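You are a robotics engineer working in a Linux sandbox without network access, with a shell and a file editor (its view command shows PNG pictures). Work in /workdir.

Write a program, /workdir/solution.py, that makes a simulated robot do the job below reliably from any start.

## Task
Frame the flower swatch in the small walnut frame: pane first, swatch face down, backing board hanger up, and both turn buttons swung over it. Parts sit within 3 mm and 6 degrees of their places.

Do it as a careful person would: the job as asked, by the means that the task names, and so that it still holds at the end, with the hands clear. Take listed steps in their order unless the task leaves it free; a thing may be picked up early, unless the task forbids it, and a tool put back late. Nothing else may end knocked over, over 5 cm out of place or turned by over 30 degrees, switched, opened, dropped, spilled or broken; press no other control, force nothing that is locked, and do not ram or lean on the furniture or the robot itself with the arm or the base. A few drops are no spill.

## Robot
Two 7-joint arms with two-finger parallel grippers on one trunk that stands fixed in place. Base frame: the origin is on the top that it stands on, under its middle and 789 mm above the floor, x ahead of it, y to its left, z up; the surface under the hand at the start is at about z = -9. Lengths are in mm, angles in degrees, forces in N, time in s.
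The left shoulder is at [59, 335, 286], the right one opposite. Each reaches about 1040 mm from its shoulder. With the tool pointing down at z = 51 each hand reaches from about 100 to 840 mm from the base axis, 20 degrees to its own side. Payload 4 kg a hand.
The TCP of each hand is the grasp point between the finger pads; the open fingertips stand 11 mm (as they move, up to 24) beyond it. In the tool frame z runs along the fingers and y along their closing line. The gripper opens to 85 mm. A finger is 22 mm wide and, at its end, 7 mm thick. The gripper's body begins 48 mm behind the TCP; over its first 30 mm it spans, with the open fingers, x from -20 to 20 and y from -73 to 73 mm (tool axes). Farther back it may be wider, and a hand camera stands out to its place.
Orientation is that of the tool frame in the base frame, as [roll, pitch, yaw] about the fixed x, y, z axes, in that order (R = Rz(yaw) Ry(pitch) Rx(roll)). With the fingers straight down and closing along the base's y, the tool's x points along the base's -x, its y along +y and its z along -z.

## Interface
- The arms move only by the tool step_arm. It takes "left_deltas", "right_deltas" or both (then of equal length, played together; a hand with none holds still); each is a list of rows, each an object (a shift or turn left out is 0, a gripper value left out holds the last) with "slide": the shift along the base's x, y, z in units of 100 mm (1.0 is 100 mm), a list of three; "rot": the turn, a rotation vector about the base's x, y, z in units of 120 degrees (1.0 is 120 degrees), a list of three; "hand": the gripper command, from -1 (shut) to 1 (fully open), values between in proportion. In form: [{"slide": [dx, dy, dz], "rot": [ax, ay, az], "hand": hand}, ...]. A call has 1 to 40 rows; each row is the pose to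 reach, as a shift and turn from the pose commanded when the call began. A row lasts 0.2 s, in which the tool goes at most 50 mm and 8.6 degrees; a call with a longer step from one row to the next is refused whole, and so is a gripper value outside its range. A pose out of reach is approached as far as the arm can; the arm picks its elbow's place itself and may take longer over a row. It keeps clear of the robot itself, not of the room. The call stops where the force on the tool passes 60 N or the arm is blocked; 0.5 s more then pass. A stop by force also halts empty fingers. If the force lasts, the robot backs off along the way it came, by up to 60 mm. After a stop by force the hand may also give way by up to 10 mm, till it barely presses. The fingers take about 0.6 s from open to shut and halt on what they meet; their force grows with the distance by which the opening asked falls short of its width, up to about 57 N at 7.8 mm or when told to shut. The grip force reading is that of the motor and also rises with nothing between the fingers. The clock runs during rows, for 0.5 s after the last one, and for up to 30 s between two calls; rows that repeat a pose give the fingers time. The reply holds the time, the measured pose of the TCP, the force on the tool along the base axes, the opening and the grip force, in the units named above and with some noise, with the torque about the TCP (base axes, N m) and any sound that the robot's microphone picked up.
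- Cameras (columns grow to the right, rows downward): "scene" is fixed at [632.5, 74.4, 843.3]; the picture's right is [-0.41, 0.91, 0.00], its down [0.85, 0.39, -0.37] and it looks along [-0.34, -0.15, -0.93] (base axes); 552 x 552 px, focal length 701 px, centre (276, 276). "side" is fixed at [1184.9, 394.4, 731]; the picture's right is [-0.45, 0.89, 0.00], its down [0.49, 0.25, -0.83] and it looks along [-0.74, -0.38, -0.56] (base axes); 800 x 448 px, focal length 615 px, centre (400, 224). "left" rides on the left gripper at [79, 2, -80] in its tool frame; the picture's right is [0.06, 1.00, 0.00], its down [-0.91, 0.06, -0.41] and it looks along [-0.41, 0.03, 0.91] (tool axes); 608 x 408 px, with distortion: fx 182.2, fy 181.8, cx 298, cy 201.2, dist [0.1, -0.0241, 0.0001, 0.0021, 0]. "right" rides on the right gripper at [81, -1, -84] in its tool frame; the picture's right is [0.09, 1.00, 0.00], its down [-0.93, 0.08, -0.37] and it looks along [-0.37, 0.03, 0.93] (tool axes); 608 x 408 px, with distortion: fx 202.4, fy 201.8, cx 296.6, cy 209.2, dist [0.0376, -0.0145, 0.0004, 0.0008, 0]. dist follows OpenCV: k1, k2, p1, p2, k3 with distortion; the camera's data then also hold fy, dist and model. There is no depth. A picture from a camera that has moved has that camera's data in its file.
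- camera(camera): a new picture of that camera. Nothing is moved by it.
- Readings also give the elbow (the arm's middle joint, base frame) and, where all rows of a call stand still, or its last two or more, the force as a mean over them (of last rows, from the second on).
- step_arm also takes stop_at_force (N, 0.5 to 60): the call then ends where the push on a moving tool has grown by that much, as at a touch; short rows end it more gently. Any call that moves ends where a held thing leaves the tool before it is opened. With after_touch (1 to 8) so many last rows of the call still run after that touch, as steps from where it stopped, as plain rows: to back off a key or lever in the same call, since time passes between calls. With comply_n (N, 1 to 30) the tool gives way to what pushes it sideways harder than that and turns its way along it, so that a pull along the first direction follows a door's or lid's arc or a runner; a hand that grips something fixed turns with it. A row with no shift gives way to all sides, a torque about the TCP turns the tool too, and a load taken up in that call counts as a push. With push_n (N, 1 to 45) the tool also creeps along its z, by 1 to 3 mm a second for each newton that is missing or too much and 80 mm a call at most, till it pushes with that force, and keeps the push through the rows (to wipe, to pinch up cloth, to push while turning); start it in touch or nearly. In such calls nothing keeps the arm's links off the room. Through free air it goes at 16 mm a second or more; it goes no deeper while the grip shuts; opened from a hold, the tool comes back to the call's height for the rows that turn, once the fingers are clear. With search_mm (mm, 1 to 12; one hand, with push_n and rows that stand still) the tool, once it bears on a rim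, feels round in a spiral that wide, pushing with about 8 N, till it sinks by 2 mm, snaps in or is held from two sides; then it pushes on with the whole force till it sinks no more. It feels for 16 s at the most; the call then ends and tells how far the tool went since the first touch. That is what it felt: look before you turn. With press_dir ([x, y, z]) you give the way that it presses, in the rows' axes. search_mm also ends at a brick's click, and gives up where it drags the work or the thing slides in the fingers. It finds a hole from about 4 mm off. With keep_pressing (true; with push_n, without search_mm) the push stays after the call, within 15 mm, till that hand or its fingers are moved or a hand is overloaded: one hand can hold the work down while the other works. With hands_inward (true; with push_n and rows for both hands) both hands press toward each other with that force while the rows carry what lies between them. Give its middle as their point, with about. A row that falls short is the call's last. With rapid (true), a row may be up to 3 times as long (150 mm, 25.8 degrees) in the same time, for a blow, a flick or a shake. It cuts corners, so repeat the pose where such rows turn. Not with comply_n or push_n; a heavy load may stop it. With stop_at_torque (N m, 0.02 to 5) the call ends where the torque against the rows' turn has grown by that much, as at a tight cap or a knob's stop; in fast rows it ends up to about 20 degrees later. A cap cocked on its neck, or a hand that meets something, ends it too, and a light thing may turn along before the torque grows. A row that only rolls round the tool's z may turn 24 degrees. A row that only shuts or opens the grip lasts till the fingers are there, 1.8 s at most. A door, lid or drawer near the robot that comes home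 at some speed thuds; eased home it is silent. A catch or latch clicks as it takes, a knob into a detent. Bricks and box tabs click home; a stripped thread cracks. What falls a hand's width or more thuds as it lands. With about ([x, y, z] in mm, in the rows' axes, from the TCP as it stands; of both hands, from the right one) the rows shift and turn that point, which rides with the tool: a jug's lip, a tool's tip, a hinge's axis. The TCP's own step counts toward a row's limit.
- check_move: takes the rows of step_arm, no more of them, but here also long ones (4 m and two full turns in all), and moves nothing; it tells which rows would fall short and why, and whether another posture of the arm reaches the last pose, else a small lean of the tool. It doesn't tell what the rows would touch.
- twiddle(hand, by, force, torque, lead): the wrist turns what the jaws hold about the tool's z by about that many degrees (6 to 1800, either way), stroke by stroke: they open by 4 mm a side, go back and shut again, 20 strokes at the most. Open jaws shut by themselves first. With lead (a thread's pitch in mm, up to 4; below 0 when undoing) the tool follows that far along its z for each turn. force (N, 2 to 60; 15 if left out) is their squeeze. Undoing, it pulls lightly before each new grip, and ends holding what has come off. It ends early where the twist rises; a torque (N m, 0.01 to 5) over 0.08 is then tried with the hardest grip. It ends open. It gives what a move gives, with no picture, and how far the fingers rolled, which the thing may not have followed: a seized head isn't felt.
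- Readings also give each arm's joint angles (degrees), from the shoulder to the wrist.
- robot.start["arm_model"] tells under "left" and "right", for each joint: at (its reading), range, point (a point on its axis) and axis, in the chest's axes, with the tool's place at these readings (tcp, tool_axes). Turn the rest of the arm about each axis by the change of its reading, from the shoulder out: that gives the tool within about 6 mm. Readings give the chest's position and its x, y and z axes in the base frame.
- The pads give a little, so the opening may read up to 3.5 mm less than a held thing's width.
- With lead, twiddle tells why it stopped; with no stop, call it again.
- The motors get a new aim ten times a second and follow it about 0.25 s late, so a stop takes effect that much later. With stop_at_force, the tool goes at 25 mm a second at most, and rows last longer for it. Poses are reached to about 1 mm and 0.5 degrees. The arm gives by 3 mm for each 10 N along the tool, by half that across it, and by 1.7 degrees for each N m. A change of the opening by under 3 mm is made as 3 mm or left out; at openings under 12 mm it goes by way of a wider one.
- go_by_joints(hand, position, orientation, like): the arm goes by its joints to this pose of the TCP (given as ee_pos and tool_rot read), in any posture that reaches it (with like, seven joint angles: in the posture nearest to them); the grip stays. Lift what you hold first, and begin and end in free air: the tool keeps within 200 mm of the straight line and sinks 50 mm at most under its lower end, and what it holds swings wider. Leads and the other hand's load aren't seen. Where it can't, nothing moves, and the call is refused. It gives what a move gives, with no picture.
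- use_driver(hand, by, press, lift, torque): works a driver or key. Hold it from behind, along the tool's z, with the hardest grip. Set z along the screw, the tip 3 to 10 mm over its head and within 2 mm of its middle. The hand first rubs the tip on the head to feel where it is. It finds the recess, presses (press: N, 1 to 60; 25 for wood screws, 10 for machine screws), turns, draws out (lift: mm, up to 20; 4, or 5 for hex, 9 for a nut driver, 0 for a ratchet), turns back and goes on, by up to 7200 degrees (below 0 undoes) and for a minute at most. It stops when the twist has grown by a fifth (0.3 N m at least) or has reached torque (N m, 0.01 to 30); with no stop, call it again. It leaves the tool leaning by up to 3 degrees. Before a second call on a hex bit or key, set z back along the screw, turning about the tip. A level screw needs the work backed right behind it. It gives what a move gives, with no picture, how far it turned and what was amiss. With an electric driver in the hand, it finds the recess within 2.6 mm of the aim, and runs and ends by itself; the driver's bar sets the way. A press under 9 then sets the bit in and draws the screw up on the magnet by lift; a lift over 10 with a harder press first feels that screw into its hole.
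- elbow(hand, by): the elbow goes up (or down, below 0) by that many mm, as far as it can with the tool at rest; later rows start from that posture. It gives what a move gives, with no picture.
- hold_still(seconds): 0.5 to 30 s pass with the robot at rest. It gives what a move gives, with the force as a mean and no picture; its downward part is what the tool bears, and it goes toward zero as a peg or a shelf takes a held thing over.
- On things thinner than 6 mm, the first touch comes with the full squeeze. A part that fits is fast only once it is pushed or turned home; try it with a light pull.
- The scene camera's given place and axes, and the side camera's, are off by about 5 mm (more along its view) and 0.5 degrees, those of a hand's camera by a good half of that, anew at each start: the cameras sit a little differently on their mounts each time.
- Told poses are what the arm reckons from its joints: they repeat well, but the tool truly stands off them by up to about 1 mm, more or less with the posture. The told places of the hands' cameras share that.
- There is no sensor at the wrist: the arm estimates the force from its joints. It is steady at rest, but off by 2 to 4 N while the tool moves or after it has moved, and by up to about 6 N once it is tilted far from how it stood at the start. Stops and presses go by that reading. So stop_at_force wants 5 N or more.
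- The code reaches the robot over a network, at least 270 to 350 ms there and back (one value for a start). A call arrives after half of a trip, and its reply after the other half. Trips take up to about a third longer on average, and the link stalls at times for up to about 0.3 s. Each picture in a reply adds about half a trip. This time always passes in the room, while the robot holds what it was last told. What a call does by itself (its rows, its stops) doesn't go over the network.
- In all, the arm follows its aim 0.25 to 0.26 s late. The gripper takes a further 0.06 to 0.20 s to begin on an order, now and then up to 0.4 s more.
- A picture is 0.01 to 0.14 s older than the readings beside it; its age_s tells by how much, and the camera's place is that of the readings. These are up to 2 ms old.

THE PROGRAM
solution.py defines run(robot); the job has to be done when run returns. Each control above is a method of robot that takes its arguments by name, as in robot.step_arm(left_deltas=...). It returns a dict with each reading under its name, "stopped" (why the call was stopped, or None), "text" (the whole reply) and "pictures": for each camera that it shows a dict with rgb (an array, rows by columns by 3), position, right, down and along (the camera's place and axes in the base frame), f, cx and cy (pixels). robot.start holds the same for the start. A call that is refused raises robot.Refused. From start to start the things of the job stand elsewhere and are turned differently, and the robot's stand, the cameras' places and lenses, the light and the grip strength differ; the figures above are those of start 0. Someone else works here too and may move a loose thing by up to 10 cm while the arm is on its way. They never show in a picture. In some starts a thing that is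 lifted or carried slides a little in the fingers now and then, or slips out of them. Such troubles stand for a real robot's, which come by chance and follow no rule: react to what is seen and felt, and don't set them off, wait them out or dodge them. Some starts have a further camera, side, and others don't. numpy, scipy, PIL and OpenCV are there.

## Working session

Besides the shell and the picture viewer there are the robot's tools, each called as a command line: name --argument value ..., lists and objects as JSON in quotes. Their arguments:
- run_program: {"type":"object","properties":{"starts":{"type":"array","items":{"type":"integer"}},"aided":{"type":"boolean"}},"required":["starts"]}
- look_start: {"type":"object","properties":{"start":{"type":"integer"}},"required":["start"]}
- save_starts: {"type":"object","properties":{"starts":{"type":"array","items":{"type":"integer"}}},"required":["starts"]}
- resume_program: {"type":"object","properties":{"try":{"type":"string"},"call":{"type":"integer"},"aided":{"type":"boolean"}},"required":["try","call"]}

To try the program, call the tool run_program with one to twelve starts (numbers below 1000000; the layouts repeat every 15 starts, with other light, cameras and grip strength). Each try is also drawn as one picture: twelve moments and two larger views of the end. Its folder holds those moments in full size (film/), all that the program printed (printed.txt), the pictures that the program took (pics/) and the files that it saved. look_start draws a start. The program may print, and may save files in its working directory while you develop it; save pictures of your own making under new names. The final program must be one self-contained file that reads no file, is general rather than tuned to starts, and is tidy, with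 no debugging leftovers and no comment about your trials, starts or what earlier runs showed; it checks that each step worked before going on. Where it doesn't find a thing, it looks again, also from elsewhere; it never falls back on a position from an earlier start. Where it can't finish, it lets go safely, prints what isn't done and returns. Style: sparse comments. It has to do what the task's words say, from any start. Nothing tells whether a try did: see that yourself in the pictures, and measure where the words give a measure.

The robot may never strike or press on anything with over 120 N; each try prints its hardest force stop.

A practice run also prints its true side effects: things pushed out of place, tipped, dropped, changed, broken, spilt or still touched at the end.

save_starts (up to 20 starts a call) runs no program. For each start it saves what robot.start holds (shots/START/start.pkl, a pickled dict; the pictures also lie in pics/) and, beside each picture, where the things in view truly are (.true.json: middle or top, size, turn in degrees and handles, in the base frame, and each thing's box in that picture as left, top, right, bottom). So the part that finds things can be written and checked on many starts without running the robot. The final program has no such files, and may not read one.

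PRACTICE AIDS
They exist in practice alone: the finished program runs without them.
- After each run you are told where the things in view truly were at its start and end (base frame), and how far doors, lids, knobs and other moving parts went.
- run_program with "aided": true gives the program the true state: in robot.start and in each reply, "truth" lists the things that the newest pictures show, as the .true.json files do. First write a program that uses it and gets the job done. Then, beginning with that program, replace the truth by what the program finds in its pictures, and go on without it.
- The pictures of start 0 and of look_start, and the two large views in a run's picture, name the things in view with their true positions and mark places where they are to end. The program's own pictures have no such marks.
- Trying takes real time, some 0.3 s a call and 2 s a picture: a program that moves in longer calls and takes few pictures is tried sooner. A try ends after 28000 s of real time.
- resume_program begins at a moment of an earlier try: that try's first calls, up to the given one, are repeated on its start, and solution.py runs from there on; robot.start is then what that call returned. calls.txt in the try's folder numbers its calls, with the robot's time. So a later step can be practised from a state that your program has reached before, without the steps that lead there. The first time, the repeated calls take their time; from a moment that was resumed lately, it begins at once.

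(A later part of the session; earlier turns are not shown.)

```bash
cd /workdir/dev; cp final_v3.py ../solution.py; awk '/approach:swatch/{f=1} f{print} /# [0-9]* lay_in/{exit}' ../runs/040_start413644/trace.txt | cut -c1-170 | head -48
```

```text
   approach:swatch r 2 t 274.2 [342.9, -572.7, 286.1] F [1.3, 2.9, -0.1] o 14.0 0.1 [-87  20 -63  98  19  74  41]
   approach:swatch r 24 t 279.8 [256.4, -304.8, 49.1] F [1.3, 1.7, 2.3] o 14.0 0.0 [-31  73 -54 104  30  85  43]
   pic 35 right scoop_up:swatch/approach:swatch
# 35 approach:swatch right
   scoop_up:swatch r 12 t 283.5 [256.9, -304.8, 31.4] F [2.8, 1.5, 2.9] o 14.0 0.1 [-30  75 -53 103  32  84  44]
   scoop_up:swatch r 12 t 286.7 [243.8, -304.6, 28.6] F [2.8, 0.7, 2.1] o 14.0 0.0 [-31  75 -54 106  33  82  42]
      ~ swatch [208.0, -302.0, 15.0] 88.0 0 [14.0, 17.0]
   scoop_up:swatch r 7 t 288.9 [239.0, -304.2, 50.5] F [1.6, 0.5, 0.6] o 2.9 35.6 [-32  73 -55 108  31  83  42]
      ~ swatch [203.0, -302.0, 27.0] 88.0 32 [12.0, 41.0]
      ~ rest [298.0, -305.0, 5.0] -2.0 0 [-3.0, 14.0]
# 35 pinched:swatch 2.9 [ 0.8 -1.4 -6. ]
# 35 scoop_up:swatch 35 -1 5.0 -0.0 0 right
   lay_in r 15 t 292.7 [327.4, -307.8, 84.5] F [0.8, 2.0, 1.6] o 2.9 35.2 [-43  38 -67 135  56  43  22]
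      ~ swatch [326.0, -307.0, 41.0] 88.0 89 [15.0, 66.0]
   regrip r 2 t 294.1 [327.4, -307.8, 84.4] F [0.9, 1.9, 1.6] o 12.7 0.0 [-43  38 -67 135  56  43  22]
      ~ swatch [329.0, -307.0, 39.0] 88.0 83 [14.0, 64.0]
   regrip r 7 t 296.3 [327.6, -307.5, 68.7] F [2.0, 2.7, 4.3] o 12.7 0.1 [-40  40 -63 136  60  41  19]
   regrip r 3 t 297.9 [327.7, -307.6, 68.8] F [2.0, 2.6, 4.7] o 2.9 35.3 [-40  40 -63 136  60  41  19]
      ~ swatch [327.0, -307.0, 39.0] 88.0 89 [14.0, 64.0]
# 35 regrip
# 35 pinched:swatch 2.9 [  0.5  -0.6 -19.2]
   lay_in r 14 t 301.5 [356.5, -181.4, 82.1] F [2.2, 1.0, 2.9] o 2.9 35.3 [ -9  35 -49 124  44  40 -33]
      ~ swatch [357.0, -181.0, 52.0] 38.0 89 [27.0, 78.0]
   pic 36 right /lay_in
# 36 frame_in sup0.66 err[ 1.1 -1.5 -0.5] yaw-0.4 tilt0.0/0
   lay_in r 5 t 304.0 [357.7, -181.9, 75.7] F [0.8, 1.8, 3.5] o 2.9 36.1 [ -8  36 -48 125  45  39 -34]
      ~ swatch [358.0, -181.0, 46.0] 38.0 89 [20.0, 71.0]
   lay_in r 12 t 307.2 [358.1, -182.0, 57.3] F [2.5, 1.5, 4.9] o 2.9 35.3 [ -6  38 -45 126  49  36 -38]
      ~ swatch [358.0, -181.0, 28.0] 38.0 89 [2.0, 53.0]
   lay_in r 4 t 308.8 [357.7, -181.8, 61.0] F [1.5, 1.8, 3.4] o 2.9 35.8 [ -6  38 -46 125  48  37 -37]
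      ~ swatch [358.0, -181.0, 31.0] 38.0 89 [6.0, 57.0]
   lay_in r 8 t 311.2 [361.9, -192.0, 59.1] F [1.6, 0.5, 2.5] o 2.9 36.0 [ 13  36 -32 123  49  43 -66]
      ~ frame [358.0, -181.0, 3.0] 18.0 0 [-3.0, 9.0]
      ~ pane [358.0, -182.0, 1.0] 19.0 0 [0.0, 2.0]
      ~ swatch [364.0, -198.0, 30.0] 17.0 103 [5.0, 55.0]
   lay_in r 2 t 312.6 [361.7, -192.1, 59.1] F [1.6, 0.5, 2.5] o 14.0 0.1 [ 13  36 -32 123  49  43 -66]
      ~ swatch [363.0, -196.0, 26.0] 17.0 109 [2.0, 51.0]
   lay_in r 6 t 314.6 [362.0, -195.8, 45.8] F [1.3, 2.9, 3.4] o 14.0 0.0 [ 14  38 -30 124  52  41 -68]
   lay_in r 4 t 316.8 [362.1, -195.8, 45.9] F [1.4, 2.7, 3.4] o 50.1 0.1 [ 14  38 -30 124  52  41 -68]
      ~ swatch [361.0, -189.0, 22.0] 18.0 132 [2.0, 42.0]
   lay_in r 27 t 323.0 [356.5, -176.9, 30.3] F [2.4, 0.7, 2.5] o 50.1 0.1 [  1  40 -36 127  51  29 -60]
      ~ pane [358.0, -181.0, 1.0] 19.0 0 [0.0, 2.0]
      ~ swatch [358.0, -181.0, 4.0] 18.0 180 [2.0, 5.0]
   lay_in r 2 t 324.2 [356.5, -176.9, 30.3] F [2.5, 0.8, 2.4] o 50.1 0.0 [  1  40 -36 127  51  29 -60]
   lay_in r 6 t 326.2 [356.3, -177.2, 59.9] F [3.0, 1.3, -0.4] o 50.1 0.0 [ -3  36 -41 126  45  34 -55]
# 36 lay_in
```

```bash
cd /workdir/dev && wc -l *.py | tail -30 && cat d_bench.py
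```

```text
    31 t32.py
    22 t33.py
    16 t40.py
    19 t41.py
    18 t42.py
    20 t43.py
    12 t44.py
    11 t45.py
     7 t46.py
     9 t47.py
    12 t48.py
    28 t49.py
    14 t50.py
    10 t51.py
    37 t52.py
    22 t53.py
    17 t70.py
    35 t71.py
    11 util.py
    48 x_bot.py
    37 x_e1.py
   201 x_job.py
    49 x_mech.py
    70 y_spy.py
    10 z_bias.py
     7 z_board.py
    13 z_drop.py
    25 z_floor.py
    11 z_probe.py
  7339 total


# ---------------------------------------------------------------- moving about and finding things

PARTS = ("pane", "swatch", "board")
# Height of each part's underside over the frame's rim once it is seated.
SEAT = {"pane": -9.3, "swatch": -7.3, "board": -4.6}
HIGH = 210


class HandCamera:
    def __init__(self, arm):
        self.arm, self.mounts = arm, []
        self.calibrate(arm.robot.start["pictures"][arm.name])

    def calibrate(self, picture):
        if self.arm.opening > FULL_OPENING - 1.5:
            mount, support = mount_error(View(picture), self.arm.pose, FULL_OPENING)
            if support > 0.75:
                self.mounts.append(mount)

    def shot(self):
        picture = self.arm.robot.camera(camera=self.arm.name)["pictures"][self.arm.name]
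        self.calibrate(picture)
        return picture, self.arm.pose, self.arm.opening

    def view(self, shot=None):
        picture, tool, opening = shot or self.shot()
        view = View(picture, hand_boxes(tool, opening))
        view.pose = tool @ np.mean(self.mounts or [np.eye(4)], 0) @ inv(tool) @ view.pose
        return view


class Bench:
    """Both arms, the cameras, and what is known of the things on the table."""

    def __init__(self, robot):
        self.robot = robot
        self.arms = [Arm(robot, "left"), Arm(robot, "right")]
        self.cameras = {arm: HandCamera(arm) for arm in self.arms}
        self.feet = [arm.shoulder[:2] for arm in self.arms] + [np.zeros(2)]
        self.parked = set()
        self.berths = {arm: [tool_pose(arm.shoulder + apply(turn(Z * angle * arm.outward), X * 370),
                                       (angle - 60) * arm.outward) for angle in (0, 20, 40, 60, 85)]
                       for arm in self.arms}
        eye, along = (np.array(robot.start["pictures"]["scene"][key]) for key in ("position", "along"))
        self.middle = eye - along * eye[2] / along[2]
        self.load = self.tall = self.mapped = np.zeros((0, 3))
        self.table, self.scale, self.measures = 0.0, 1.0, []
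        self.known, self.buttons = {}, [0, 0]
        self.setbacks, self.dice = [], np.random.default_rng(0)
        self.scene = self.pair = self.focus = None
        self.choice = self.arms[0], self.arms[0].pose

    def crowding(self, poses, margin):
        """The cost of the hand's coming into the margin round tall things."""
        offsets = np.array([apply(T, HAND_BALLS[:, :3]) for T in poses])[:, :, None] - self.tall
        offsets[..., 2] = np.maximum(offsets[..., 2] - 10, 0)
        return np.max(HAND_BALLS[:, 3:] + margin - norm(offsets), initial=0) ** 2 / 50

    def route(self, arm, a, b, step=30, heights=(35, 80, 130, HIGH)):
        """A way that keeps the fingers and their load over the things between; an empty hand arches high."""
        lowest = np.vstack([self.load, patch((22, 70), 20, (2, 2))])
        direct = [a] + arm.line(a, b, step)
        arch = [0 if len(self.load) else min(35 + min(norm(pos(T - end)[:2]) for end in (a, b)), HIGH) for T in direct]
        paths = [[shift(Z * max(0, self.table + max(height, least) - apply(T, lowest)[:, 2].min())) @ T
                  for T, least in zip(direct, arch)] for height in heights]
        costs = [self.crowding([a, b] + path, 55) + height / 40 for path, height in zip(paths, heights)]
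        path = paths[np.argmin(costs)]
        return arm.line(a, path[0], step) + path[1:] + arm.line(path[-1], b, step)

    def go(self, arm, T, **how):
        self.parked.discard(arm)
        arm.follow(self.route(arm, arm.aim, T, **how))

    def park(self, arm, wide=False):
        """Takes an arm just out of the other's way, or wide, out of the fixed cameras' sight of the work."""
        berths = self.berths[arm]
        edge = max((pos(thing.pose)[1] * arm.outward for thing in self.known.values()),
                   default=self.middle[1] * arm.outward + 100)
        k = sum(pos(T)[1] * arm.outward < edge + (330 if wide else 240) for T in berths[:-1])
        if (wide or arm not in self.parked) and gap(arm.aim, berths[k])[0] > 20:
            try:
                self.go(arm, berths[k])
            except Trouble:
                if gap(arm.pose, berths[k])[0] < 250 and not arm.wound_up():
                    del berths[max(k, 1):]
                raise
            finally:
                if arm.wound_up() and pos(arm.pose)[2] > self.table + HIGH:
                    arm.unwind()
        self.parked.add(arm)

    def reach(self, arm, poses):
        """How many of the poses the arm can go to in turn."""
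        legs = [self.route(arm, a, b) for a, b in zip([arm.aim] + poses, poses)]
        stride = max(4, sum(map(len, legs)) // (40 - len(legs)) + 1)
        legs = [leg[::-stride][::-1] for leg in legs]
        return np.searchsorted(np.cumsum([len(leg) for leg in legs]), arm.reach(sum(legs, [])), "right")

    def choose(self, options, purpose):
        """Takes options of (cost, tool poses, plan); gives an arm and a good plan that it can reach.

        Choices like those that led to setbacks are avoided.
        """
        ranked = []
        for arm, (cost, poses, plan) in itertools.product(self.arms, options):
            strain = max(arm.strain(T) for T in poses)
            if strain < 50:
                turning = sum(gap(a, b)[1] for a, b in zip([arm.aim] + poses, poses))
                cost += strain + self.crowding(poses, 35) + turning / 200 + (arm in self.parked)
                cost += self.dice.random() * min(len(self.setbacks), 3)
                cost += sum(0.5 + 4 * close(poses[0], T, 40, 30) for other, T in self.setbacks if other is arm)
                ranked.append((cost, len(ranked), arm, poses, plan))
        dead_ends = {arm: [] for arm in self.arms}
        for _, _, arm, poses, plan in sorted(ranked):
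            if len(dead_ends[arm]) > 25 or any(np.allclose(poses[:len(end)], end) for end in dead_ends[arm]):
                continue
            self.park(self.arms[arm is self.arms[0]])
            if arm.wound_up():
                self.park(arm)
            count = self.reach(arm, poses)
            if count == len(poses):
                if self.map_round(poses):
                    return self.choose(options, purpose)
                self.choice = arm, poses[0]
                return arm, plan
            dead_ends[arm].append(poses[:count + 1])
        raise NoWay(f"neither hand can {purpose}")

    def pictures(self, options):
        """Views from each pose of the best option of (cost, tool poses)."""
        arm, poses = self.choose([(cost, poses, poses) for cost, poses in options], "get a view")
        shots = []
        for T in poses:
            try:
                self.go(arm, T)
            except Trouble:
                if not (arm.cornered and close(arm.pose, T, 15, 10)):
                    raise
            if arm.opening < FULL_OPENING - 3:
                arm.grip(FULL_OPENING)
            shots.append(self.cameras[arm].shot())
        return [self.cameras[arm].view(shot) for shot in shots]

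    def look_at(self, pose, slants=(0, 20)):
        """Takes a close pair of views, diagonal to the thing's edges."""
        swings = [(slant / 13, side * slant) for slant in slants for side in SIDES[:4 if slant else 1]]
        self.pair = self.pictures([
            (cost + (distance - 170) / 20,
             [tool_pose(pos(pose), yaw_of(pose) + heading, swing) @ shift([distance / 4 - 80, y, 82 - distance])
              for y in (-45, 45)])
            for heading in (45, 135, 225, 315) for cost, swing in swings for distance in (170, 260)])
        self.focus = pos(pose)

    def sweep(self, centre, count, across=90):
        """Views from a zigzag high over centre, best in the direction across and well away from the robot."""
        above, options = [max(centre[0], 200), centre[1], self.table + 290], []
        for turned, stride in itertools.product(range(0, 360, 20), (36, 24)):
            poses = [tool_pose(above, across + turned) @ shift([stride * (k - (count - 1) / 2) - 90, 25 * (-1) ** k, 0])
                     @ turn(Y * 12) for k in range(count)]
            cramped = max(200 - self.from_feet(np.array(poses)[:, :3, 3]).min(), 0)
            options.append((2 - stride / 18 + abs(wrap(turned, 180)) / 20 + cramped / 8, poses))
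        return self.pictures(options)

    def from_feet(self, points):
        return cKDTree(self.feet).query(np.asarray(points)[..., :2])[0]

    def map_tall_things(self, places):
        axes = np.linalg.svd((places - places.mean(0)) * [1, 1, 0])[2]
        centre = ((places @ axes.T).max(0) + (places @ axes.T).min(0)) @ axes / 2
        views = self.sweep(centre, 10, bearing(axes[0]) + 90)
        grid = level_grid([*centre[:2], self.table + TALLEST], 400, 20)
        self.mapped = np.vstack([self.mapped, grid[sum(watches(view, grid) for view in views) > 4]])
        points = np.unique(np.vstack([self.tall, tall_points(views, self.table)]), axis=0)
        self.tall = points[self.from_feet(points) > 105]

    def map_round(self, poses):
        """Looks for tall things where the hand would be low and none were looked for yet; tells if it did."""
        balls = np.vstack([apply(T, HAND_BALLS[:, :3]) + (side - Z) * HAND_BALLS[:, 3:]
                           for T in poses for side in SIDES])
        low = balls[(balls[:, 2] < self.table + TALLEST) & (balls[:, 0] > 100) & (self.from_feet(balls) > 120)]
        new = low[cKDTree(self.mapped[:, :2]).query(low[:, :2])[0] > 35]
        if len(new):
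            self.mapped = np.vstack([self.mapped, new])
            with contextlib.suppress(NoWay):
                self.map_tall_things(new)
        return len(new) > 0

    def solids(self, names):
        return [b for name in names if name in self.known for b in boxes_of(SHAPES[name], *self.known[name][:2])]

    def headroom(self, points, but):
        """How far each point can sink before it meets the table or a known thing."""
        room, solids = points[:, 2] - self.table, self.solids(set(self.known) - {but})
        solids += [box(button_pose(self.known["frame"].pose, self.scale, end, angle), *BUTTON * self.scale)
                   for end, angle in enumerate(self.buttons)]
        for to_box, low, high in solids:
            local = apply(to_box, points)
            over = np.all((local[:, :2] > low[:2] - 1.5) & (local[:, :2] < high[:2] + 1.5), 1)
            room = np.where(over, np.minimum(room, local[:, 2] - high[2]), room)
        return room

    def seat(self, name):
        return self.known["frame"].pose @ shift(Z * SEAT[name] * self.scale)

    def over_pocket(self, pose):
        return "frame" in self.known and norm((pos(pose) - pos(self.known["frame"].pose))[:2]) < 4

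    def pocket_fits(self, name, views):
        """Fits of a part that is seated in the frame, or has one side on the rim."""
        starts = [self.seat(name)]
        for out, length in zip(SIDES, [*SHEET, *SHEET]):
            slope = np.cross(out, Z) * np.degrees(-SEAT[name] / length)
            starts.append(starts[0] @ shift(out * 4) @ turn_about(-out * length * self.scale / 2, slope))
        return [fit(SHAPES[name], start, self.scale, views, [2.5, 2.5, 0.8, 1.5, 1.5, 2, 0], self.solids(["frame"]))
                for start in starts]

    def candidates(self, name, views, centre, radius, fits=(), blockers=None):
        """Pairs of (score, fit) for a thing near centre, best first."""
        sized = self.measures and name != "rest"
        stereo, loose = len(views) > 1, name in PARTS
        if blockers is None:
            blockers = self.solids(set(["board"] if loose else PARTS) - {name})
        tilt = loose * (10 if stereo else 3)
        spread = [4, 4, stereo * (name != "rest") * 8, tilt, tilt, 4, 0.5 if sized else 4]
        scales = [self.scale] if sized else [0.93, 0.99, 1.05]
        starts = spot(name, views[0], np.array([*centre[:2], self.table + (10 if loose else 15)]), radius, scales)
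        fits = list(fits) + [fit(SHAPES[name], pose, scale, views, spread, blockers) for pose, scale in starts]
        scores = [rating(name, found, views, blockers, stereo and self.over_pocket(found.pose)) for found in fits]
        return sorted(zip(scores, fits), key=lambda pair: -pair[0])

    def overviews(self):
        """Views of the table, each with the middle of what it shows, from ever more places."""
        for arm in self.arms:
            self.park(arm, wide=True)
        self.scene = View(self.robot.camera(camera="scene")["pictures"]["scene"])
        yield self.scene, self.middle
        if "side" in self.robot.start["pictures"]:
            yield View(self.robot.camera(camera="side")["pictures"]["side"]), self.middle
        for centre in (self.middle, self.middle - Y * 220, self.middle + Y * 220):
            yield self.sweep(centre, 1)[0], centre

    def survey(self, names):
        """Notes roughly where the named things are."""
        for view, middle in self.overviews():
            for name in names:
                self.known.pop(name, None)
                for score, found in self.candidates(name, [view], middle, 480)[:1]:
                    if score > 0.3:
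                        self.known[name] = found
            if self.known:
                return
        raise Trouble("none of the things is in sight")

    def guesses(self, name):
        if name in self.known:
            yield self.known[name].pose
        for view, middle in self.overviews():
            yield from (found.pose for score, found in self.candidates(name, [view], middle, 480)[:2] if score > 0.15)

    def in_focus(self, pose):
        return self.pair is not None and norm(pos(pose) - self.focus) < 40

    def note_frame(self, found):
        """The frame's size and height do not change, so all looks at it count toward them."""
        self.measures.append((found.scale, pos(found.pose)[2]))
        self.scale, rim = np.median(self.measures, 0)
        self.table = rim - FRAME_HEIGHT * self.scale
        found = fit(SHAPES["frame"], shift(Z * (rim - pos(found.pose)[2])) @ found.pose, self.scale, self.pair,
                    [0.7, 0.7, 0, 0, 0, 0.5, 0], self.solids(PARTS))
        self.known["frame"] = found
        self.buttons = [button_angle(found.pose, self.scale, end, self.pair) for end in (0, 1)]

    def find(self, name):
        """Measures a thing from close by, searching for it if it is not where it was."""
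        for pose in self.guesses(name):
            for _ in range(2):
                if not self.in_focus(pose):
                    self.look_at(pose)
                framed = name in PARTS and self.in_focus(self.known["frame"].pose)
                fits = self.pocket_fits(name, self.pair) if framed else []
                ranked = self.candidates(name, self.pair, pos(pose), 130, fits)
                if not ranked:
                    break
                score, found = ranked[0][0], turned_like(ranked[0][1], pose)
                as_expected = close(found.pose, pose, 15, 12)
                if score < (0.25 if not as_expected else 0.17 if name == "pane" else 0.08):
                    break
                self.known[name], pose = found, found.pose
                if self.in_focus(pose):
                    if name == "frame":
                        self.note_frame(found)
                    return pose
        raise Trouble(f"the {name} was not found")
```

```bash
cd /workdir/dev && sed -n 1,420p e_job.py
```

```text
# ---------------------------------------------------------------- the job

# pose is the tool's in the part's frame; a grip on_floor is found by touching what the part lies on.
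Grip = collections.namedtuple("Grip", "cost pose width play squeeze on_floor")
Scoop = collections.namedtuple("Scoop", "edge ahead slope depth side offset stand lean way")
TRIES = 20
PINCH_DEPTH = 20
SLOPES = (35, 44, 53)
LEANS = (0, -15, 15, -28, 28)
# The outside of a finger's linkage, seen from the fingertip: x along the finger, z toward the other one.
KNUCKLE = np.vstack([np.linspace([-42, y, -32], [-92, y, -58], 9) for y in (-12, -4, 4, 12)])


def sine(angle):
    return np.sin(np.radians(angle))


def cosine(angle):
    return np.cos(np.radians(angle))


def tips_at(point, heading, lean, opening):
    """The tool leaning about its closing line, its tips over point and their lowest corner level with it."""
    return (flat_pose(point + Z * 11 * abs(sine(lean)), heading) @ DOWN @ turn(Y * lean)
            @ shift(-Z * tip_reach(opening)))


def pusher(point, heading, swing):
    """Shut fingers for a push toward -x, with their lowest leading corner at point."""
    T = tool_pose(np.zeros(3), heading, swing)
    x, y, z = apply(T, patch((22, 14), tip_reach(0), (2, 2))).T
    return shift(np.subtract(point, [x.min(), y.mean(), z.min()])) @ T


def face_grip(free_length, lean=0, offset=0):
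    """The tool holding an upright sheet by its faces, seen from the middle of the sheet's lower edge."""
    return tips_at([-offset, 0, free_length], 0, lean, 3)


def scoop_pose(scoop, tip, opening):
    """The tool sloping down toward a sheet, with the end of its lower pad at tip."""
    along = scoop.ahead * cosine(scoop.slope) - Z * sine(scoop.slope)
    up = scoop.ahead * sine(scoop.slope) + Z * cosine(scoop.slope)
    T = shift(tip + up * opening / 2 - along * tip_reach(opening))
    T[:3, :3] = np.column_stack([np.cross(up * scoop.side, along), up * scoop.side, along])
    return T


class Job(Bench):
    def __init__(self, robot):
        super().__init__(robot)
        self.working = self.hold = None
        self.board_moved = self.flowers = False
        self.sheet_squeeze, self.led_home = 0.5, set()

    @property
    def width(self):
        return SHEET[1] * self.scale

    # Taking and setting down

    def approach(self, arm, name, T, opening):
        """Hovers at T and makes sure that the thing is still where it was measured."""
        self.working, self.pair, before = arm, None, self.known[name]
        arm.grip(opening)
        self.go(arm, T)
        views = [self.cameras[arm].view()]
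        found = fit(SHAPES[name], before.pose, self.scale, views, [2, 2, 0.6, 0.3, 0.3, 1.5, 0])
        if (found.support < 0.6 * before.support or gap(found.pose, before.pose)[0] > 7
                or resemblance(name, found, views) < 0.15):
            raise Trouble(f"the {name} is no longer where it was")

    def lower(self, arm, T):
        if arm.touch(T, force=12):
            raise Trouble("the fingers were stopped on the way down")

    def hanger_grips(self):
        grips = []
        for k, lean in itertools.product(range(4), LEANS + (40, 52)):
            width = HANGER[1 - k % 2] * self.scale
            grips.append(Grip(abs(lean) / 8 + k % 2 * 2, tips_at(Z * 5.5, 90 * k, lean, width), width, 18, 8, False))
        return grips

    def edge_grips(self, name):
        """Grips across a flat part's width, as deep as the things under and beside it allow."""
        part, width, grips = self.known[name].pose, self.width, []
        squeeze = self.sheet_squeeze if name == "swatch" else 6
        tips = np.vstack([patch((22, 11), tip_reach(width), (7, 3), (0, side * (width / 2 + 7.2))) for side in (-1, 1)])
        for lean in (0, -12, 12, -25, 25):
            choices = []
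            for offset in range(-20, 21, 2):
                pose = tips_at(X * offset, 0, lean, width)
                room = self.headroom(apply(part @ pose, tips), name).min()
                depth = min(room - 1.5, 6.5)
                if depth > 1:
                    cost = abs(lean) / 10 + abs(offset) / 6 + (6.5 - depth) * 0.8
                    choices.append(Grip(cost, shift(-Z * depth) @ pose, width, 9, squeeze, False))
                elif room > -2.5 and abs(lean) > 20:
                    cost = 9 + abs(offset - 10 * np.sign(lean)) / 4
                    choices.append(Grip(cost, pose, width, 7, min(squeeze, 4), True))
            for grip in sorted(choices, key=lambda choice: choice.cost)[:1]:
                grips += [grip, grip._replace(pose=grip.pose @ HALF_TURN)]
        return grips

    def take(self, name, grips, places):
        """Lifts a part so that it can go to one of the (cost, pose) places; gives the arm, grip and place."""
        part = self.known[name].pose
        arm, (grip, place) = self.choose(
            [(grip.cost + cost, [part @ grip.pose, place @ way @ grip.pose], (grip, place @ way))
             for grip in grips for cost, place in places for way in (np.eye(4), HALF_TURN)], f"take the {name}")
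        T, up = part @ grip.pose, part[:3, 2]
        self.approach(arm, name, shift(up * 25) @ T, grip.width + grip.play)
        arm.move(shift(up * (6 if grip.on_floor else 12)) @ T, 10)
        if grip.on_floor:
            arm.touch(shift(-up * 7) @ T)
            # The pads only get down beside something as thin as the pane when they are pressed.
            T = shift(-up * (1.8 if name == "pane" else 0)) @ arm.aim
            arm.move(T, free=False)
        else:
            self.lower(arm, T)
        shut = grip.width - grip.squeeze
        arm.grip(max(grip.width + 2, shut + 3.2))
        arm.grip(shut, shut)
        if not grip.width - 2.5 < arm.opening < grip.width + 1.8:
            raise Trouble(f"the fingers did not close on the {name}")
        self.hold = T, arm.opening
        self.load = apply(inv(grip.pose), patch(SHEET * self.scale, 0, (2, 2)))
        arm.move(shift(Z * 12) @ T, 6)
        return arm, grip, place

    def release(self, arm, opening):
        arm.grip(opening)
        self.hold, self.load = None, self.load[:0]
        arm.move(shift(Z * 30) @ arm.aim, 15)
        self.working = None

    def set_down(self, name, grips, places):
        arm, grip, place = self.take(name, grips, places)
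        self.go(arm, shift(Z * 22) @ place @ grip.pose, step=25)
        held = inv(self.in_hand(arm, name, grip.pose, self.cameras[arm].view())) @ arm.pose
        arm.touch(shift(Z * (1 if name == "swatch" else -3)) @ place @ held)
        self.release(arm, grip.width + grip.play)
        self.known[name] = self.known[name]._replace(pose=place)

    def in_hand(self, arm, name, held, view):
        found = fit(SHAPES[name], arm.pose @ inv(held), self.scale, [view], [2.5, 2.5, 2.5, 3, 3, 2, 0])
        if found.support < 0.55:
            raise Trouble(f"the {name} does not sit in the hand as it was taken")
        return found.pose

    def frame_in(self, view, blockers):
        """Measures the frame past the thing in the hand, wherever it has got to."""
        before = self.known["frame"].pose
        in_place = fit(SHAPES["frame"], before, self.scale, [view], [2, 2, 0.6, 0, 0, 1.5, 0], blockers)
        ranked = [(2 * rating("frame", in_place, [view], blockers), in_place)]
        ranked += [pair for pair in self.candidates("frame", [view], pos(before), 140, blockers=blockers)
                   if gap(pair[1].pose, before)[0] > 4]
        score, found = max(ranked, key=lambda pair: pair[0])
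        if score < (0.14 if found is in_place else 0.25):
            raise Trouble("the frame is no longer in sight")
        return turned_like(found, before)

    def drop_in(self, name, grips):
        """Brings a part level over the pocket, lines it up by sight, and lets it in."""
        arm, grip, place = self.take(name, grips, [(0, self.seat(name))])
        way, held = inv(self.seat(name)) @ place, grip.pose

        def glance():
            view = self.cameras[arm].view()
            part = self.in_hand(arm, name, held, view)
            return inv(part) @ arm.pose, self.frame_in(view, [box(part, *block(SHEET * self.scale + 3, 0, 3))])

        for _ in range(5):
            # From over the rim, the camera sees none of the frame's outer walls.
            frame, eye = self.known["frame"].pose, apply(way @ held, EYE) * [1, 1, 0]
            inside = np.append(FRAME - RIM, 0) * self.scale / 2
            hover = frame @ shift(eye.clip(-inside, inside) - eye + Z * 30) @ way @ held
            self.go(arm, hover if self.reach(arm, [hover]) else frame @ shift(Z * 30) @ way @ held, step=25)
            held, self.known["frame"] = glance()
            if gap(frame, self.known["frame"].pose)[0] > 4:
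                continue
            frame = self.known["frame"].pose
            arm.move(shift(Z * 24) @ frame @ way @ held, 15)
            for _ in range(3):
                fingers = apply(held, patch((22, grip.width), tip_reach(grip.width), (2, 2)))[:, 2].min()
                arm.settle(shift(Z * max(2, 1.3 - fingers)) @ frame @ way @ held)
                before, (held, found) = held, glance()
                if gap(held, before)[0] < 0.8 and gap(held, before)[1] < 2:
                    break
            if gap(frame, found.pose)[0] < 4:
                break
        else:
            raise Trouble(f"the {name} could not be lined up with the pocket")
        if name == "board":
            arm.touch(shift(-Z * 12) @ arm.aim)
        self.release(arm, grip.width + grip.play)
        self.known[name] = self.known[name]._replace(pose=self.seat(name))

    def nudge(self, name):
        """Pushes the side of a part that lies on the rim toward the pocket."""
        frame = self.known["frame"].pose
        part = inv(frame) @ self.known[name].pose
        part = part @ HALF_TURN if part[0, 0] < 0 else part
        pushes = []
        for k, out in enumerate(SIDES):
            half = SHEET[k % 2] * self.scale / 2
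            # A button takes up one half of each short side.
            for offset in (-28, 0, 28) if k % 2 else (-15,):
                edge = apply(part, out * half + np.cross(Z, out) * offset)
                pushes.append((edge @ out - half + min(edge[2], 0) / 2 - abs(offset) / 30, k, offset, edge @ out, half))
        _, k, offset, start, end = max(pushes)
        out = apply(turn(Z * 90 * k), X) @ frame[:3, :3].T
        start = max(start, end + 1.5) + 3
        swings = [np.zeros(3)] + [axis * lean for axis in (X, -X, -Y) for lean in (15, 28)]
        poses = [frame @ turn(Z * 90 * k) @ pusher([start, offset, 0], heading, swing)
                 for heading in (0, 180) for swing in swings]
        arm, T = self.choose([((180 - tilt_of(T)) / 8, [T], T) for T in poses], f"nudge the {name}")
        self.working, self.pair = arm, None
        arm.grip(0)
        self.go(arm, shift(Z * 15) @ T)
        if not arm.touch(shift(-Z * 5) @ T) or gap(arm.aim, T)[0] > 4:
            raise Trouble("the frame's rim was not where it was seen")
        T = shift(Z * 0.6) @ arm.aim
        arm.settle(T)
        arm.move(shift(out * (end + 0.2 - start)) @ arm.aim, 2, free=False)
        arm.move(shift(out * 4) @ arm.aim)
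        self.release(arm, 0)

    def drag_clear(self, name):
        """Bears on a sheet that leaves the fingers no room, and slides it into the open."""
        sheet, options = self.known[name].pose, []
        if self.headroom(pos(sheet)[None], name)[0] < pos(sheet)[2] - self.table - 1:
            raise NoWay(f"the {name} lies where it can be neither gripped nor slid")
        edges, wings = (apply(sheet, points) for points in (ring(SHEET, 2), patch((30, SHEET[1] + 44), 2, (3, 9))))
        for heading, length in itertools.product(range(0, 360, 15), (20, 40, 60, 90)):
            way = apply(turn(Z * heading), X * length)
            swept = np.vstack([edges + way * t for t in (0.25, 0.5, 0.75, 1)])
            goal = [*(pos(sheet) + way)[:2], self.table]
            cost = (60 * sum(np.mean(self.headroom(points, name) < 0) for points in (swept, wings + way))
                    + length / 40 + max(self.overhang(np.array(goal)), 0) / 8
                    + max(190 - self.from_feet(goal), 0) / 10
                    - 3 * bare_table(self.scene, level_grid(goal, 45)).mean())
            for half, lean in itertools.product((90, 270), LEANS):
                T = flat_pose(apply(sheet, Z * THICKNESS[name]), yaw_of(sheet)) @ tips_at(Z * 0, half, lean, 20)
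                options.append((cost + abs(lean) / 10, [T, shift(way) @ T], (T, way)))
        arm, (T, way) = self.choose(sorted(options, key=lambda option: option[0])[:120], f"reach the {name}")
        self.approach(arm, name, shift(Z * 25) @ T, 20)
        arm.touch(shift(-Z * 8) @ T)
        arm.move(shift(-Z * 2) @ arm.aim, free=False)
        arm.move(shift(way) @ arm.aim, 6, free=False)
        self.release(arm, 20)

    # The buttons

    def fin_pose(self, end, angle, heading, lean):
        return (button_pose(self.known["frame"].pose, self.scale, end, angle)
                @ tips_at([14 * self.scale, 0, 4.5], heading, lean, 3))

    def covers_button(self, name, end, angle):
        button = button_pose(self.known["frame"].pose, self.scale, end, angle)
        fin = apply(inv(self.known[name].pose) @ button, [12, 0, 6])
        return fin[2] < 0 and np.all(np.abs(fin[:2]) < SHEET / 2 + 6)

    def lead_fin(self, options, purpose, bear_down):
        """Pinches a button's fin and leads it through the poses of one of the (cost, poses) options."""
        arm, poses = self.choose([(cost, poses[::len(poses) // 4], poses) for cost, poses in options], purpose)
        self.approach(arm, "frame", shift(Z * 22) @ poses[0], 14)
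        arm.move(shift(Z * 12) @ poses[0], 8)
        self.lower(arm, poses[0])
        arm.grip(0, 0)
        if not 1.2 < arm.opening < 5.5:
            raise Trouble("the fingers did not close on the button")
        poses = [shift(-Z * bear_down) @ T for T in poses]
        arm.move(poses[0], free=False)
        arm.follow(poses, free=False)
        self.release(arm, 14)

    def swing_button(self, end, goal):
        """Bearing down keeps the frame from turning along; in a tight spot a long swing stops halfway."""
        self.led_home.discard(end)
        start, swing = self.buttons[end], goal - self.buttons[end]
        strokes = [(0, swing)] + ([(6 * (90 / swing) ** 2, swing / 2)] if abs(swing) > 36 else [])
        self.lead_fin([(cost + abs(lean) / 5, [self.fin_pose(end, start + angle, heading, lean)
                                               for angle in np.linspace(0, stroke, 4 * int(abs(swing) / 24) + 5)])
                       for cost, stroke in strokes for heading in (0, 180) for lean in LEANS], "swing a button", 1.5)

    def shut_button(self, end):
        """The fin ends where the fingers led it, so it falls short by as much as the frame has turned along."""
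        for _ in range(3):
            before = self.known["frame"].pose
            self.swing_button(end, 90)
            turned = wrap(yaw_of(self.find("frame")) - yaw_of(before))
            if abs(self.buttons[end] + turned - 90) > 12:
                return
            if abs(turned) < 3:
                break
            self.buttons[end] = 90 - turned
        self.led_home.add(end)

    def draw_frame_clear(self):
        """Draws the frame a little way by its far button if it is too near the robot to work on; tells if so."""
        frame = self.known["frame"].pose
        pivots = np.array([pos(button_pose(frame, self.scale, end, 0)) for end in (0, 1)])
        distances = norm(pivots[:, None, :2] - self.feet)
        near, foot = np.unravel_index(distances.argmin(), distances.shape)
        if distances.min() > 136:
            return False
        way = np.append(unit(pos(frame)[:2] - self.feet[foot]), 0) * min(146 - distances.min(), 40)
        self.lead_fin([(abs(lean) / 5, [shift(way * t) @ self.fin_pose(1 - near, self.buttons[1 - near], heading, lean)
                                        for t in np.linspace(0, 1, 13)])
                       for heading in (0, 180) for lean in LEANS], "draw the frame clear", 0.3)
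        return True

    # Turning a sheet over

    def rib_places(self):
        """Places for a sheet across the ribs."""
        return [self.known["rest"].pose @ shift(X * x) @ turn(Z * 90) for x in (-70, -35, 0, 35, 70)]

    def scoops(self, name):
        """Ways to slide one finger under a long edge of a part, with room for its tip and its knuckle."""
        sheet = self.known[name].pose
        for sign, slope in itertools.product((-1, 1), SLOPES):
            ahead = unit(sheet[:3, 1] * [sign, sign, 0])
            edges = [apply(sheet, [x, -sign * self.width / 2, 0]) for x in np.arange(-21, 22, 1.5)]
            knuckle = apply(turn(Y * slope), KNUCKLE) + Z
            under = np.vstack([patch((22, 26), 0.8 - 7 * cosine(slope), (3, 8)), knuckle - X * 4, knuckle + X * 13])
            under = apply(turn(Z * bearing(ahead)), under)
            depths = [self.headroom(edge + under, name).min(initial=7.5) for edge in edges]
            best = np.argmax(np.minimum(depths, 5.1) - np.abs(np.linspace(-1, 1, len(edges))))
            if depths[best] > 3 and abs(sheet[2, 0]) < 0.25:
                for side in (-1, 1):
                    offset = (pos(sheet) - edges[best]) @ np.cross(Z, ahead) * side
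                    yield Scoop(edges[best], ahead, slope, depths[best], side, offset, None, 0, None)

    def scoop_options(self):
        """Each scoop with each place to stand the swatch on and each way to bring it to the pocket."""
        options = []
        for scoop, stand in itertools.product(self.scoops("swatch"), self.rib_places()):
            T = scoop_pose(scoop, scoop.edge + scoop.ahead * 12, 14)
            stand = stand if stand[:3, 0] @ T[:3, 0] > 0 else stand @ HALF_TURN
            cost = ((scoop.slope - SLOPES[0]) / 3 + abs(scoop.offset) / 8 + norm(pos(stand) - scoop.edge) / 100
                    + (gap(stand, self.known["rest"].pose)[0] / 70) ** 2)
            for lean, way in itertools.product(LEANS, (np.eye(4), HALF_TURN)):
                held = face_grip(self.width - PINCH_DEPTH, lean)
                pocket = self.seat("swatch") @ way
                poses = [T, stand @ face_grip(self.width, 0, scoop.offset), stand @ held]
                poses += [pocket @ turn(X * tilt * scoop.side) @ held for tilt in (0, 14 if self.flowers else -14)]
                options.append((cost + abs(lean) / 8, poses, scoop._replace(stand=stand, lean=lean, way=way)))
        return options

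    def scoop_up(self, arm, name, scoop):
        """Pinches a part by its faces, near one long edge."""
        width, thick = self.width, THICKNESS[name]
        opening = max(14, (scoop.depth + 5.5) / cosine(scoop.slope))

        def tip(forward, up):
            return scoop.edge + scoop.ahead * forward + Z * up

        self.approach(arm, name, scoop_pose(scoop, tip(-4, 16), opening), opening)
        run = cosine(scoop.slope) / sine(scoop.slope)
        way = [scoop_pose(scoop, tip(*step), opening)
               for step in ((-3.5, -2.5), (2.5 * run + 1, -2.5), (scoop.depth * run + 2.5, -scoop.depth))]
        self.lower(arm, way[0])
        arm.follow(arm.line(way[0], way[1], 2.5) + arm.line(way[1], way[2], 2), free=False)
        # The near edge swings up about the far one while the fingers shut.
        angles, openings = [0, 4, 10, *np.arange(18, scoop.slope, 7)], [opening, opening * 0.62]
        openings += [0] * (len(angles) - 2)
        arm.follow([scoop_pose(scoop, tip(scoop.depth * run + 2.5 + width * (1 - cosine(angle)),
                                          width * sine(angle) - scoop.depth), max(jaws, thick))
                    for angle, jaws in zip(angles, openings)], openings)
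        self.pinched(arm, name, face_grip(width - 7, 0, scoop.offset))
        self.hold = arm.aim, arm.opening

    def pinched(self, arm, name, held):
        if not -1.5 < arm.opening - THICKNESS[name] < 2.3:
            raise Trouble(f"the {name} is not between the fingers")
        self.load = apply(inv(held), patch((SHEET[0], 0), 0, (2, 1)))

    def regrip(self, arm, T):
        """Lets an upright sheet stand on its edge and pinches it anew from T."""
        arm.grip(13)
        arm.move(T, 5)
        arm.grip(0, 0)

    def right_board(self):
        """Stands an overturned board leaning the other way and lets it slide off the finger."""
        scoops, places = list(self.scoops("board")), self.free_places()
        if not scoops:
            self.set_down("board", self.edge_grips("board"), [(cost, shift(Z * HANGER[2]) @ T) for cost, T in places])
            return
        options = []
        for scoop, (cost, place), way, tilt in itertools.product(scoops, places, (np.eye(4), HALF_TURN), (45, 25)):
            T = (place @ way @ shift([0, scoop.side * self.width / 2, 1]) @ turn(X * scoop.side * tilt)
                 @ face_grip(self.width - 4.5, 0, scoop.offset))
            options.append((cost - scoop.slope / 6 - tilt / 12 + abs(scoop.offset) / 8,
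                            [scoop_pose(scoop, scoop.edge + scoop.ahead * 12, 14), T], (scoop, place, T)))
        arm, (scoop, place, T) = self.choose(options, "turn the board over")
        self.scoop_up(arm, "board", scoop)
        self.go(arm, T, step=12)
        arm.grip(14)
        self.hold = None
        self.known["board"] = self.known["board"]._replace(pose=place)
        arm.move(T @ shift(-Z * 14), 4)
        self.release(arm, 14)

    def lay_in(self, arm, scoop):
        """Stands the swatch against one long wall of the pocket and lets it down on its face along a finger."""
        wall, width = POCKET[1] * self.scale / 2, self.width
        held, front = face_grip(width - PINCH_DEPTH, scoop.lean), scoop.side if self.flowers else -scoop.side

        def base(across, height, tilt=0):
            return self.known["frame"].pose @ scoop.way @ shift([0, front * across, height]) @ turn(X * front * tilt)

        def pad_at(across, height=1.1, tilt=0):
            return base(across, height, tilt) @ tips_at(Y * front * 25, 0, scoop.lean, 50)

        self.go(arm, scoop.stand @ face_grip(width - 4.5, 0, scoop.offset), step=12, heights=[20])
```

```bash
cd /workdir/dev && sed -n 420,720p e_job.py
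```

```text
        self.go(arm, scoop.stand @ face_grip(width - 4.5, 0, scoop.offset), step=12, heights=[20])
        self.regrip(arm, scoop.stand @ held)
        # Askew, the lower edge has room to spare on its way into the pocket.
        askew = turn(Z * 20) @ held
        for _ in range(3):
            self.pinched(arm, "swatch", held)
            self.go(arm, base(0, 20) @ askew, step=25)
            sheet = box(arm.pose @ inv(held), [-width, -3, -3], [width, 3, width + 10])
            before, self.known["frame"] = self.known["frame"], self.frame_in(self.cameras[arm].view(), [sheet])
            if gap(before.pose, self.known["frame"].pose)[0] < 4:
                break
        arm.move(base(0, 12) @ askew, 6)
        if arm.touch(base(0, SEAT["swatch"] + 1) @ askew):
            # An early touch means that the swatch has slid down in the fingers.
            self.regrip(arm, base(0, SEAT["swatch"]) @ askew)
            self.pinched(arm, "swatch", held)
        arm.move(base(0, -2.5) @ askew, 6)
        arm.move(base(wall - 2, -3, 14) @ held, 4, free=False)
        arm.grip(14)
        self.hold = None
        self.known["swatch"] = self.known["swatch"]._replace(pose=self.seat("swatch"))
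        arm.move(base(wall - 2, -3, 14) @ shift(-Z * 13) @ held, 5)
        arm.grip(26, 38, 50)
        stops = [arm.aim, pad_at(-0.5 * wall, 3, 5), pad_at(-wall - 3), pad_at(1.3 - wall), pad_at(-wall - 3)]
        arm.follow([T for a, b in zip(stops, stops[1:]) for T in arm.line(a, b, 3) + [b]])
        self.release(arm, 50)

    def fetch_swatch(self):
        self.flowers = shows_flowers(self.known["swatch"], self.pair)
        if not self.flowers:
            self.look_at(self.known["swatch"].pose, slants=[35])
            self.flowers = shows_flowers(self.known["swatch"], self.pair)
        if self.flowers and "rest" not in self.known:
            self.find("rest")
        if "rest" in self.known:
            with contextlib.suppress(NoWay):
                arm, scoop = self.choose(self.scoop_options(), "get under the swatch")
                self.scoop_up(arm, "swatch", scoop)
                self.lay_in(arm, scoop)
                return
        # With no room under it, the swatch is lifted by its edges, barely touching them.
        grips = self.edge_grips("swatch")
        self.sheet_squeeze = min(self.sheet_squeeze + 0.3, 1.2)
        if self.flowers:
            self.set_down("swatch", grips, [(0, place) for place in self.rib_places()[1:-1]])
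        else:
            self.drop_in("swatch", grips)

    # The steps; each acts once, or tells that it is done

    def refresh_rest(self, sheet):
        """Measures the rest in the views of a sheet; a sheet that lies level on it tells its height."""
        height, blockers = self.table + REST[2], self.solids(PARTS)
        if abs(pos(sheet)[2] - height) < 3.5 and tilt_of(sheet) < 3:
            height = pos(sheet)[2]

        def guesses():
            if "rest" in self.known:
                yield self.known.pop("rest")
            yield from (found for _, found in self.candidates("rest", self.pair, self.focus, 200)[:2])

        for guess in guesses():
            level = shift(Z * (height - pos(guess.pose)[2])) @ guess.pose
            fits = [fit(SHAPES["rest"], level @ shift(Y * y), 1, self.pair, [3, 3, 0, 0, 0, 3, 2.5], blockers)
                    for y in range(-18, 19, 9)]
            found = max(fits, key=lambda one: one.support * (abs(one.scale - 1) < 0.12)
                        * resemblance("rest", one, self.pair, blockers) ** 0.15)
            if rating("rest", found, self.pair, blockers) > 0.2:
                self.known["rest"] = centred_on_ribs(found, self.pair, blockers)
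                return

    def overhang(self, points):
        """How far points lie beyond the span of what is known to stand on the top."""
        hull = ConvexHull(self.feet + [pos(thing.pose)[:2] for thing in self.known.values()]).equations
        return np.max(points[..., :2] @ hull[:, :2].T + hull[:, 2], -1)

    def free_places(self):
        """Places for the board on the bare top."""
        board = self.known["board"].pose
        grid = level_grid([*pos(self.known["frame"].pose)[:2], self.table], 400)
        free = ndimage.binary_closing(bare_table(self.scene, grid), np.ones((2, 2)))
        free &= (self.from_feet(grid) > 80) & (cKDTree(self.tall[:, :2]).query(grid[..., :2])[0] > 40)
        for to_box, low, high in self.solids(set(self.known) - {"board"}):
            local = apply(to_box, grid)[..., :2]
            free &= np.any((local < low[:2] - 12) | (local > high[:2] + 12), -1)
        room = ndimage.distance_transform_edt(free) * CELL
        costs = np.maximum(66 - room, 0) / 2 + norm(grid - pos(board)) / 100
        costs[self.overhang(grid) > -10] = np.inf
        places = []
        for _ in range(4):
            best = np.unravel_index(costs.argmin(), costs.shape)
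            places += [(costs[best], flat_pose(grid[best], yaw_of(board) + yaw)) for yaw in (-45, 0, 45)]
            costs[norm(grid - grid[best]) < 50] = np.inf
        return places

    def get_bearings(self):
        self.survey(["board", "swatch", "pane", "frame", "rest"])
        self.map_tall_things(np.array([pos(thing.pose) for thing in self.known.values()]))
        self.find("frame")
        return True

    def board_in_the_way(self, name):
        if name not in self.known and not self.board_moved:
            return True
        if "board" not in self.known:
            return False
        points = np.vstack([apply(thing.pose, SHAPES[other].points * thing.scale)
                            for other, thing in self.known.items() if other in ("frame", "rest", name)])
        local = apply(inv(self.known["board"].pose), points)[:, :2]
        return np.all(np.abs(local) < SHEET * self.scale / 2 + 9, 1).any()

    def clear_board(self, name):
        self.find("board")
        if self.board_in_the_way(name):
            if shows_hanger(self.known["board"], self.pair):
                self.set_down("board", self.hanger_grips(), self.free_places())
            else:
                self.right_board()
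        self.board_moved = True
        self.survey(["board", *PARTS[PARTS.index(name):2], "frame", "rest"])

    def insert(self, name):
        if name != "board" and self.board_in_the_way(name):
            self.clear_board(name)
            return False
        buttons = self.buttons
        self.find("frame")
        part = inv(self.seat(name)) @ self.find(name)
        self.buttons = [old if self.covers_button(name, end, old) else self.buttons[end]
                        for end, old in enumerate(buttons)]
        off, skew = norm(pos(part)[:2]), abs(wrap(yaw_of(part), 180))
        highest_edge = apply(part, SIDES * np.append(SHEET, 0) / 2)[:, 2].max()
        face_up = name == "swatch" and shows_flowers(self.known[name], self.pair)
        if off < 3 and skew < 5 and highest_edge < min(-SEAT[name] - 0.6, 6.7):
            if face_up:
                raise NoWay("the swatch lies face up in the frame")
            return True
        if self.draw_frame_clear():
            return False
        nearly_in = off < 14 and skew < 20 and pos(part)[2] < 4 - SEAT[name] and not face_up
        if max(self.buttons) > 14:
            self.swing_button(int(np.argmax(self.buttons)), -4)
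        elif name == "board":
            if not shows_hanger(self.known[name], self.pair):
                self.right_board()
            elif nearly_in and len(self.setbacks) % 2 == 0:
                self.nudge(name)
            else:
                self.drop_in(name, self.hanger_grips())
        elif nearly_in:
            self.nudge(name)
        else:
            self.refresh_rest(self.known[name].pose)
            try:
                if name == "pane":
                    self.drop_in(name, self.edge_grips(name))
                else:
                    self.fetch_swatch()
            except NoWay:
                self.drag_clear(name)
        return False

    def shut_buttons(self):
        if not self.insert("board"):
            return False
        undone = [(angle, end) for end, angle in enumerate(self.buttons)
                  if end not in self.led_home or abs(angle - 90) > 12]
        if undone and not self.draw_frame_clear():
            self.shut_button(min(undone)[1])
        return not undone

    def back_off(self):
        """Takes what is still held back to where it was lifted, lets go and rises."""
        arm, self.pair = self.working, None
        with contextlib.suppress(Trouble):
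            if self.hold and abs(arm.opening - self.hold[1]) < 1.2:
                self.go(arm, shift(Z * 22) @ self.hold[0], step=25)
                arm.touch(shift(Z) @ self.hold[0])
        for _ in range(2):
            with contextlib.suppress(Trouble):
                if self.working:
                    self.release(arm, arm.opening + 12)
        for arm, other in itertools.permutations(self.arms):
            with contextlib.suppress(Trouble):
                if arm.cornered:
                    arm.get_free(other)

    def achieve(self, step, *details):
        self.setbacks, dead_ends = [], 0
        for attempt in range(TRIES):
            try:
                if step(*details):
                    return True
                self.setbacks += [self.choice] * (attempt > 1)
            except Trouble as trouble:
                print(f"Trying again: {trouble}")
                self.setbacks.append(self.choice)
                self.back_off()
                dead_ends += isinstance(trouble, NoWay)
                if dead_ends > 5:
                    break
        return False

    def run(self):
        steps = [("finding the frame", self.get_bearings)]
        steps += [(f"seating the {name}", self.insert, name) for name in PARTS]
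        steps += [("swinging both buttons over the board", self.shut_buttons)]
        while steps and self.achieve(*steps[0][1:]):
            del steps[0]
        for arm in self.arms:
            with contextlib.suppress(Trouble):
                self.park(arm)
        print("Not done: " + ", ".join(what for what, *_ in steps) if steps else "The swatch is framed.")


def run(robot):
    Job(robot).run()
```

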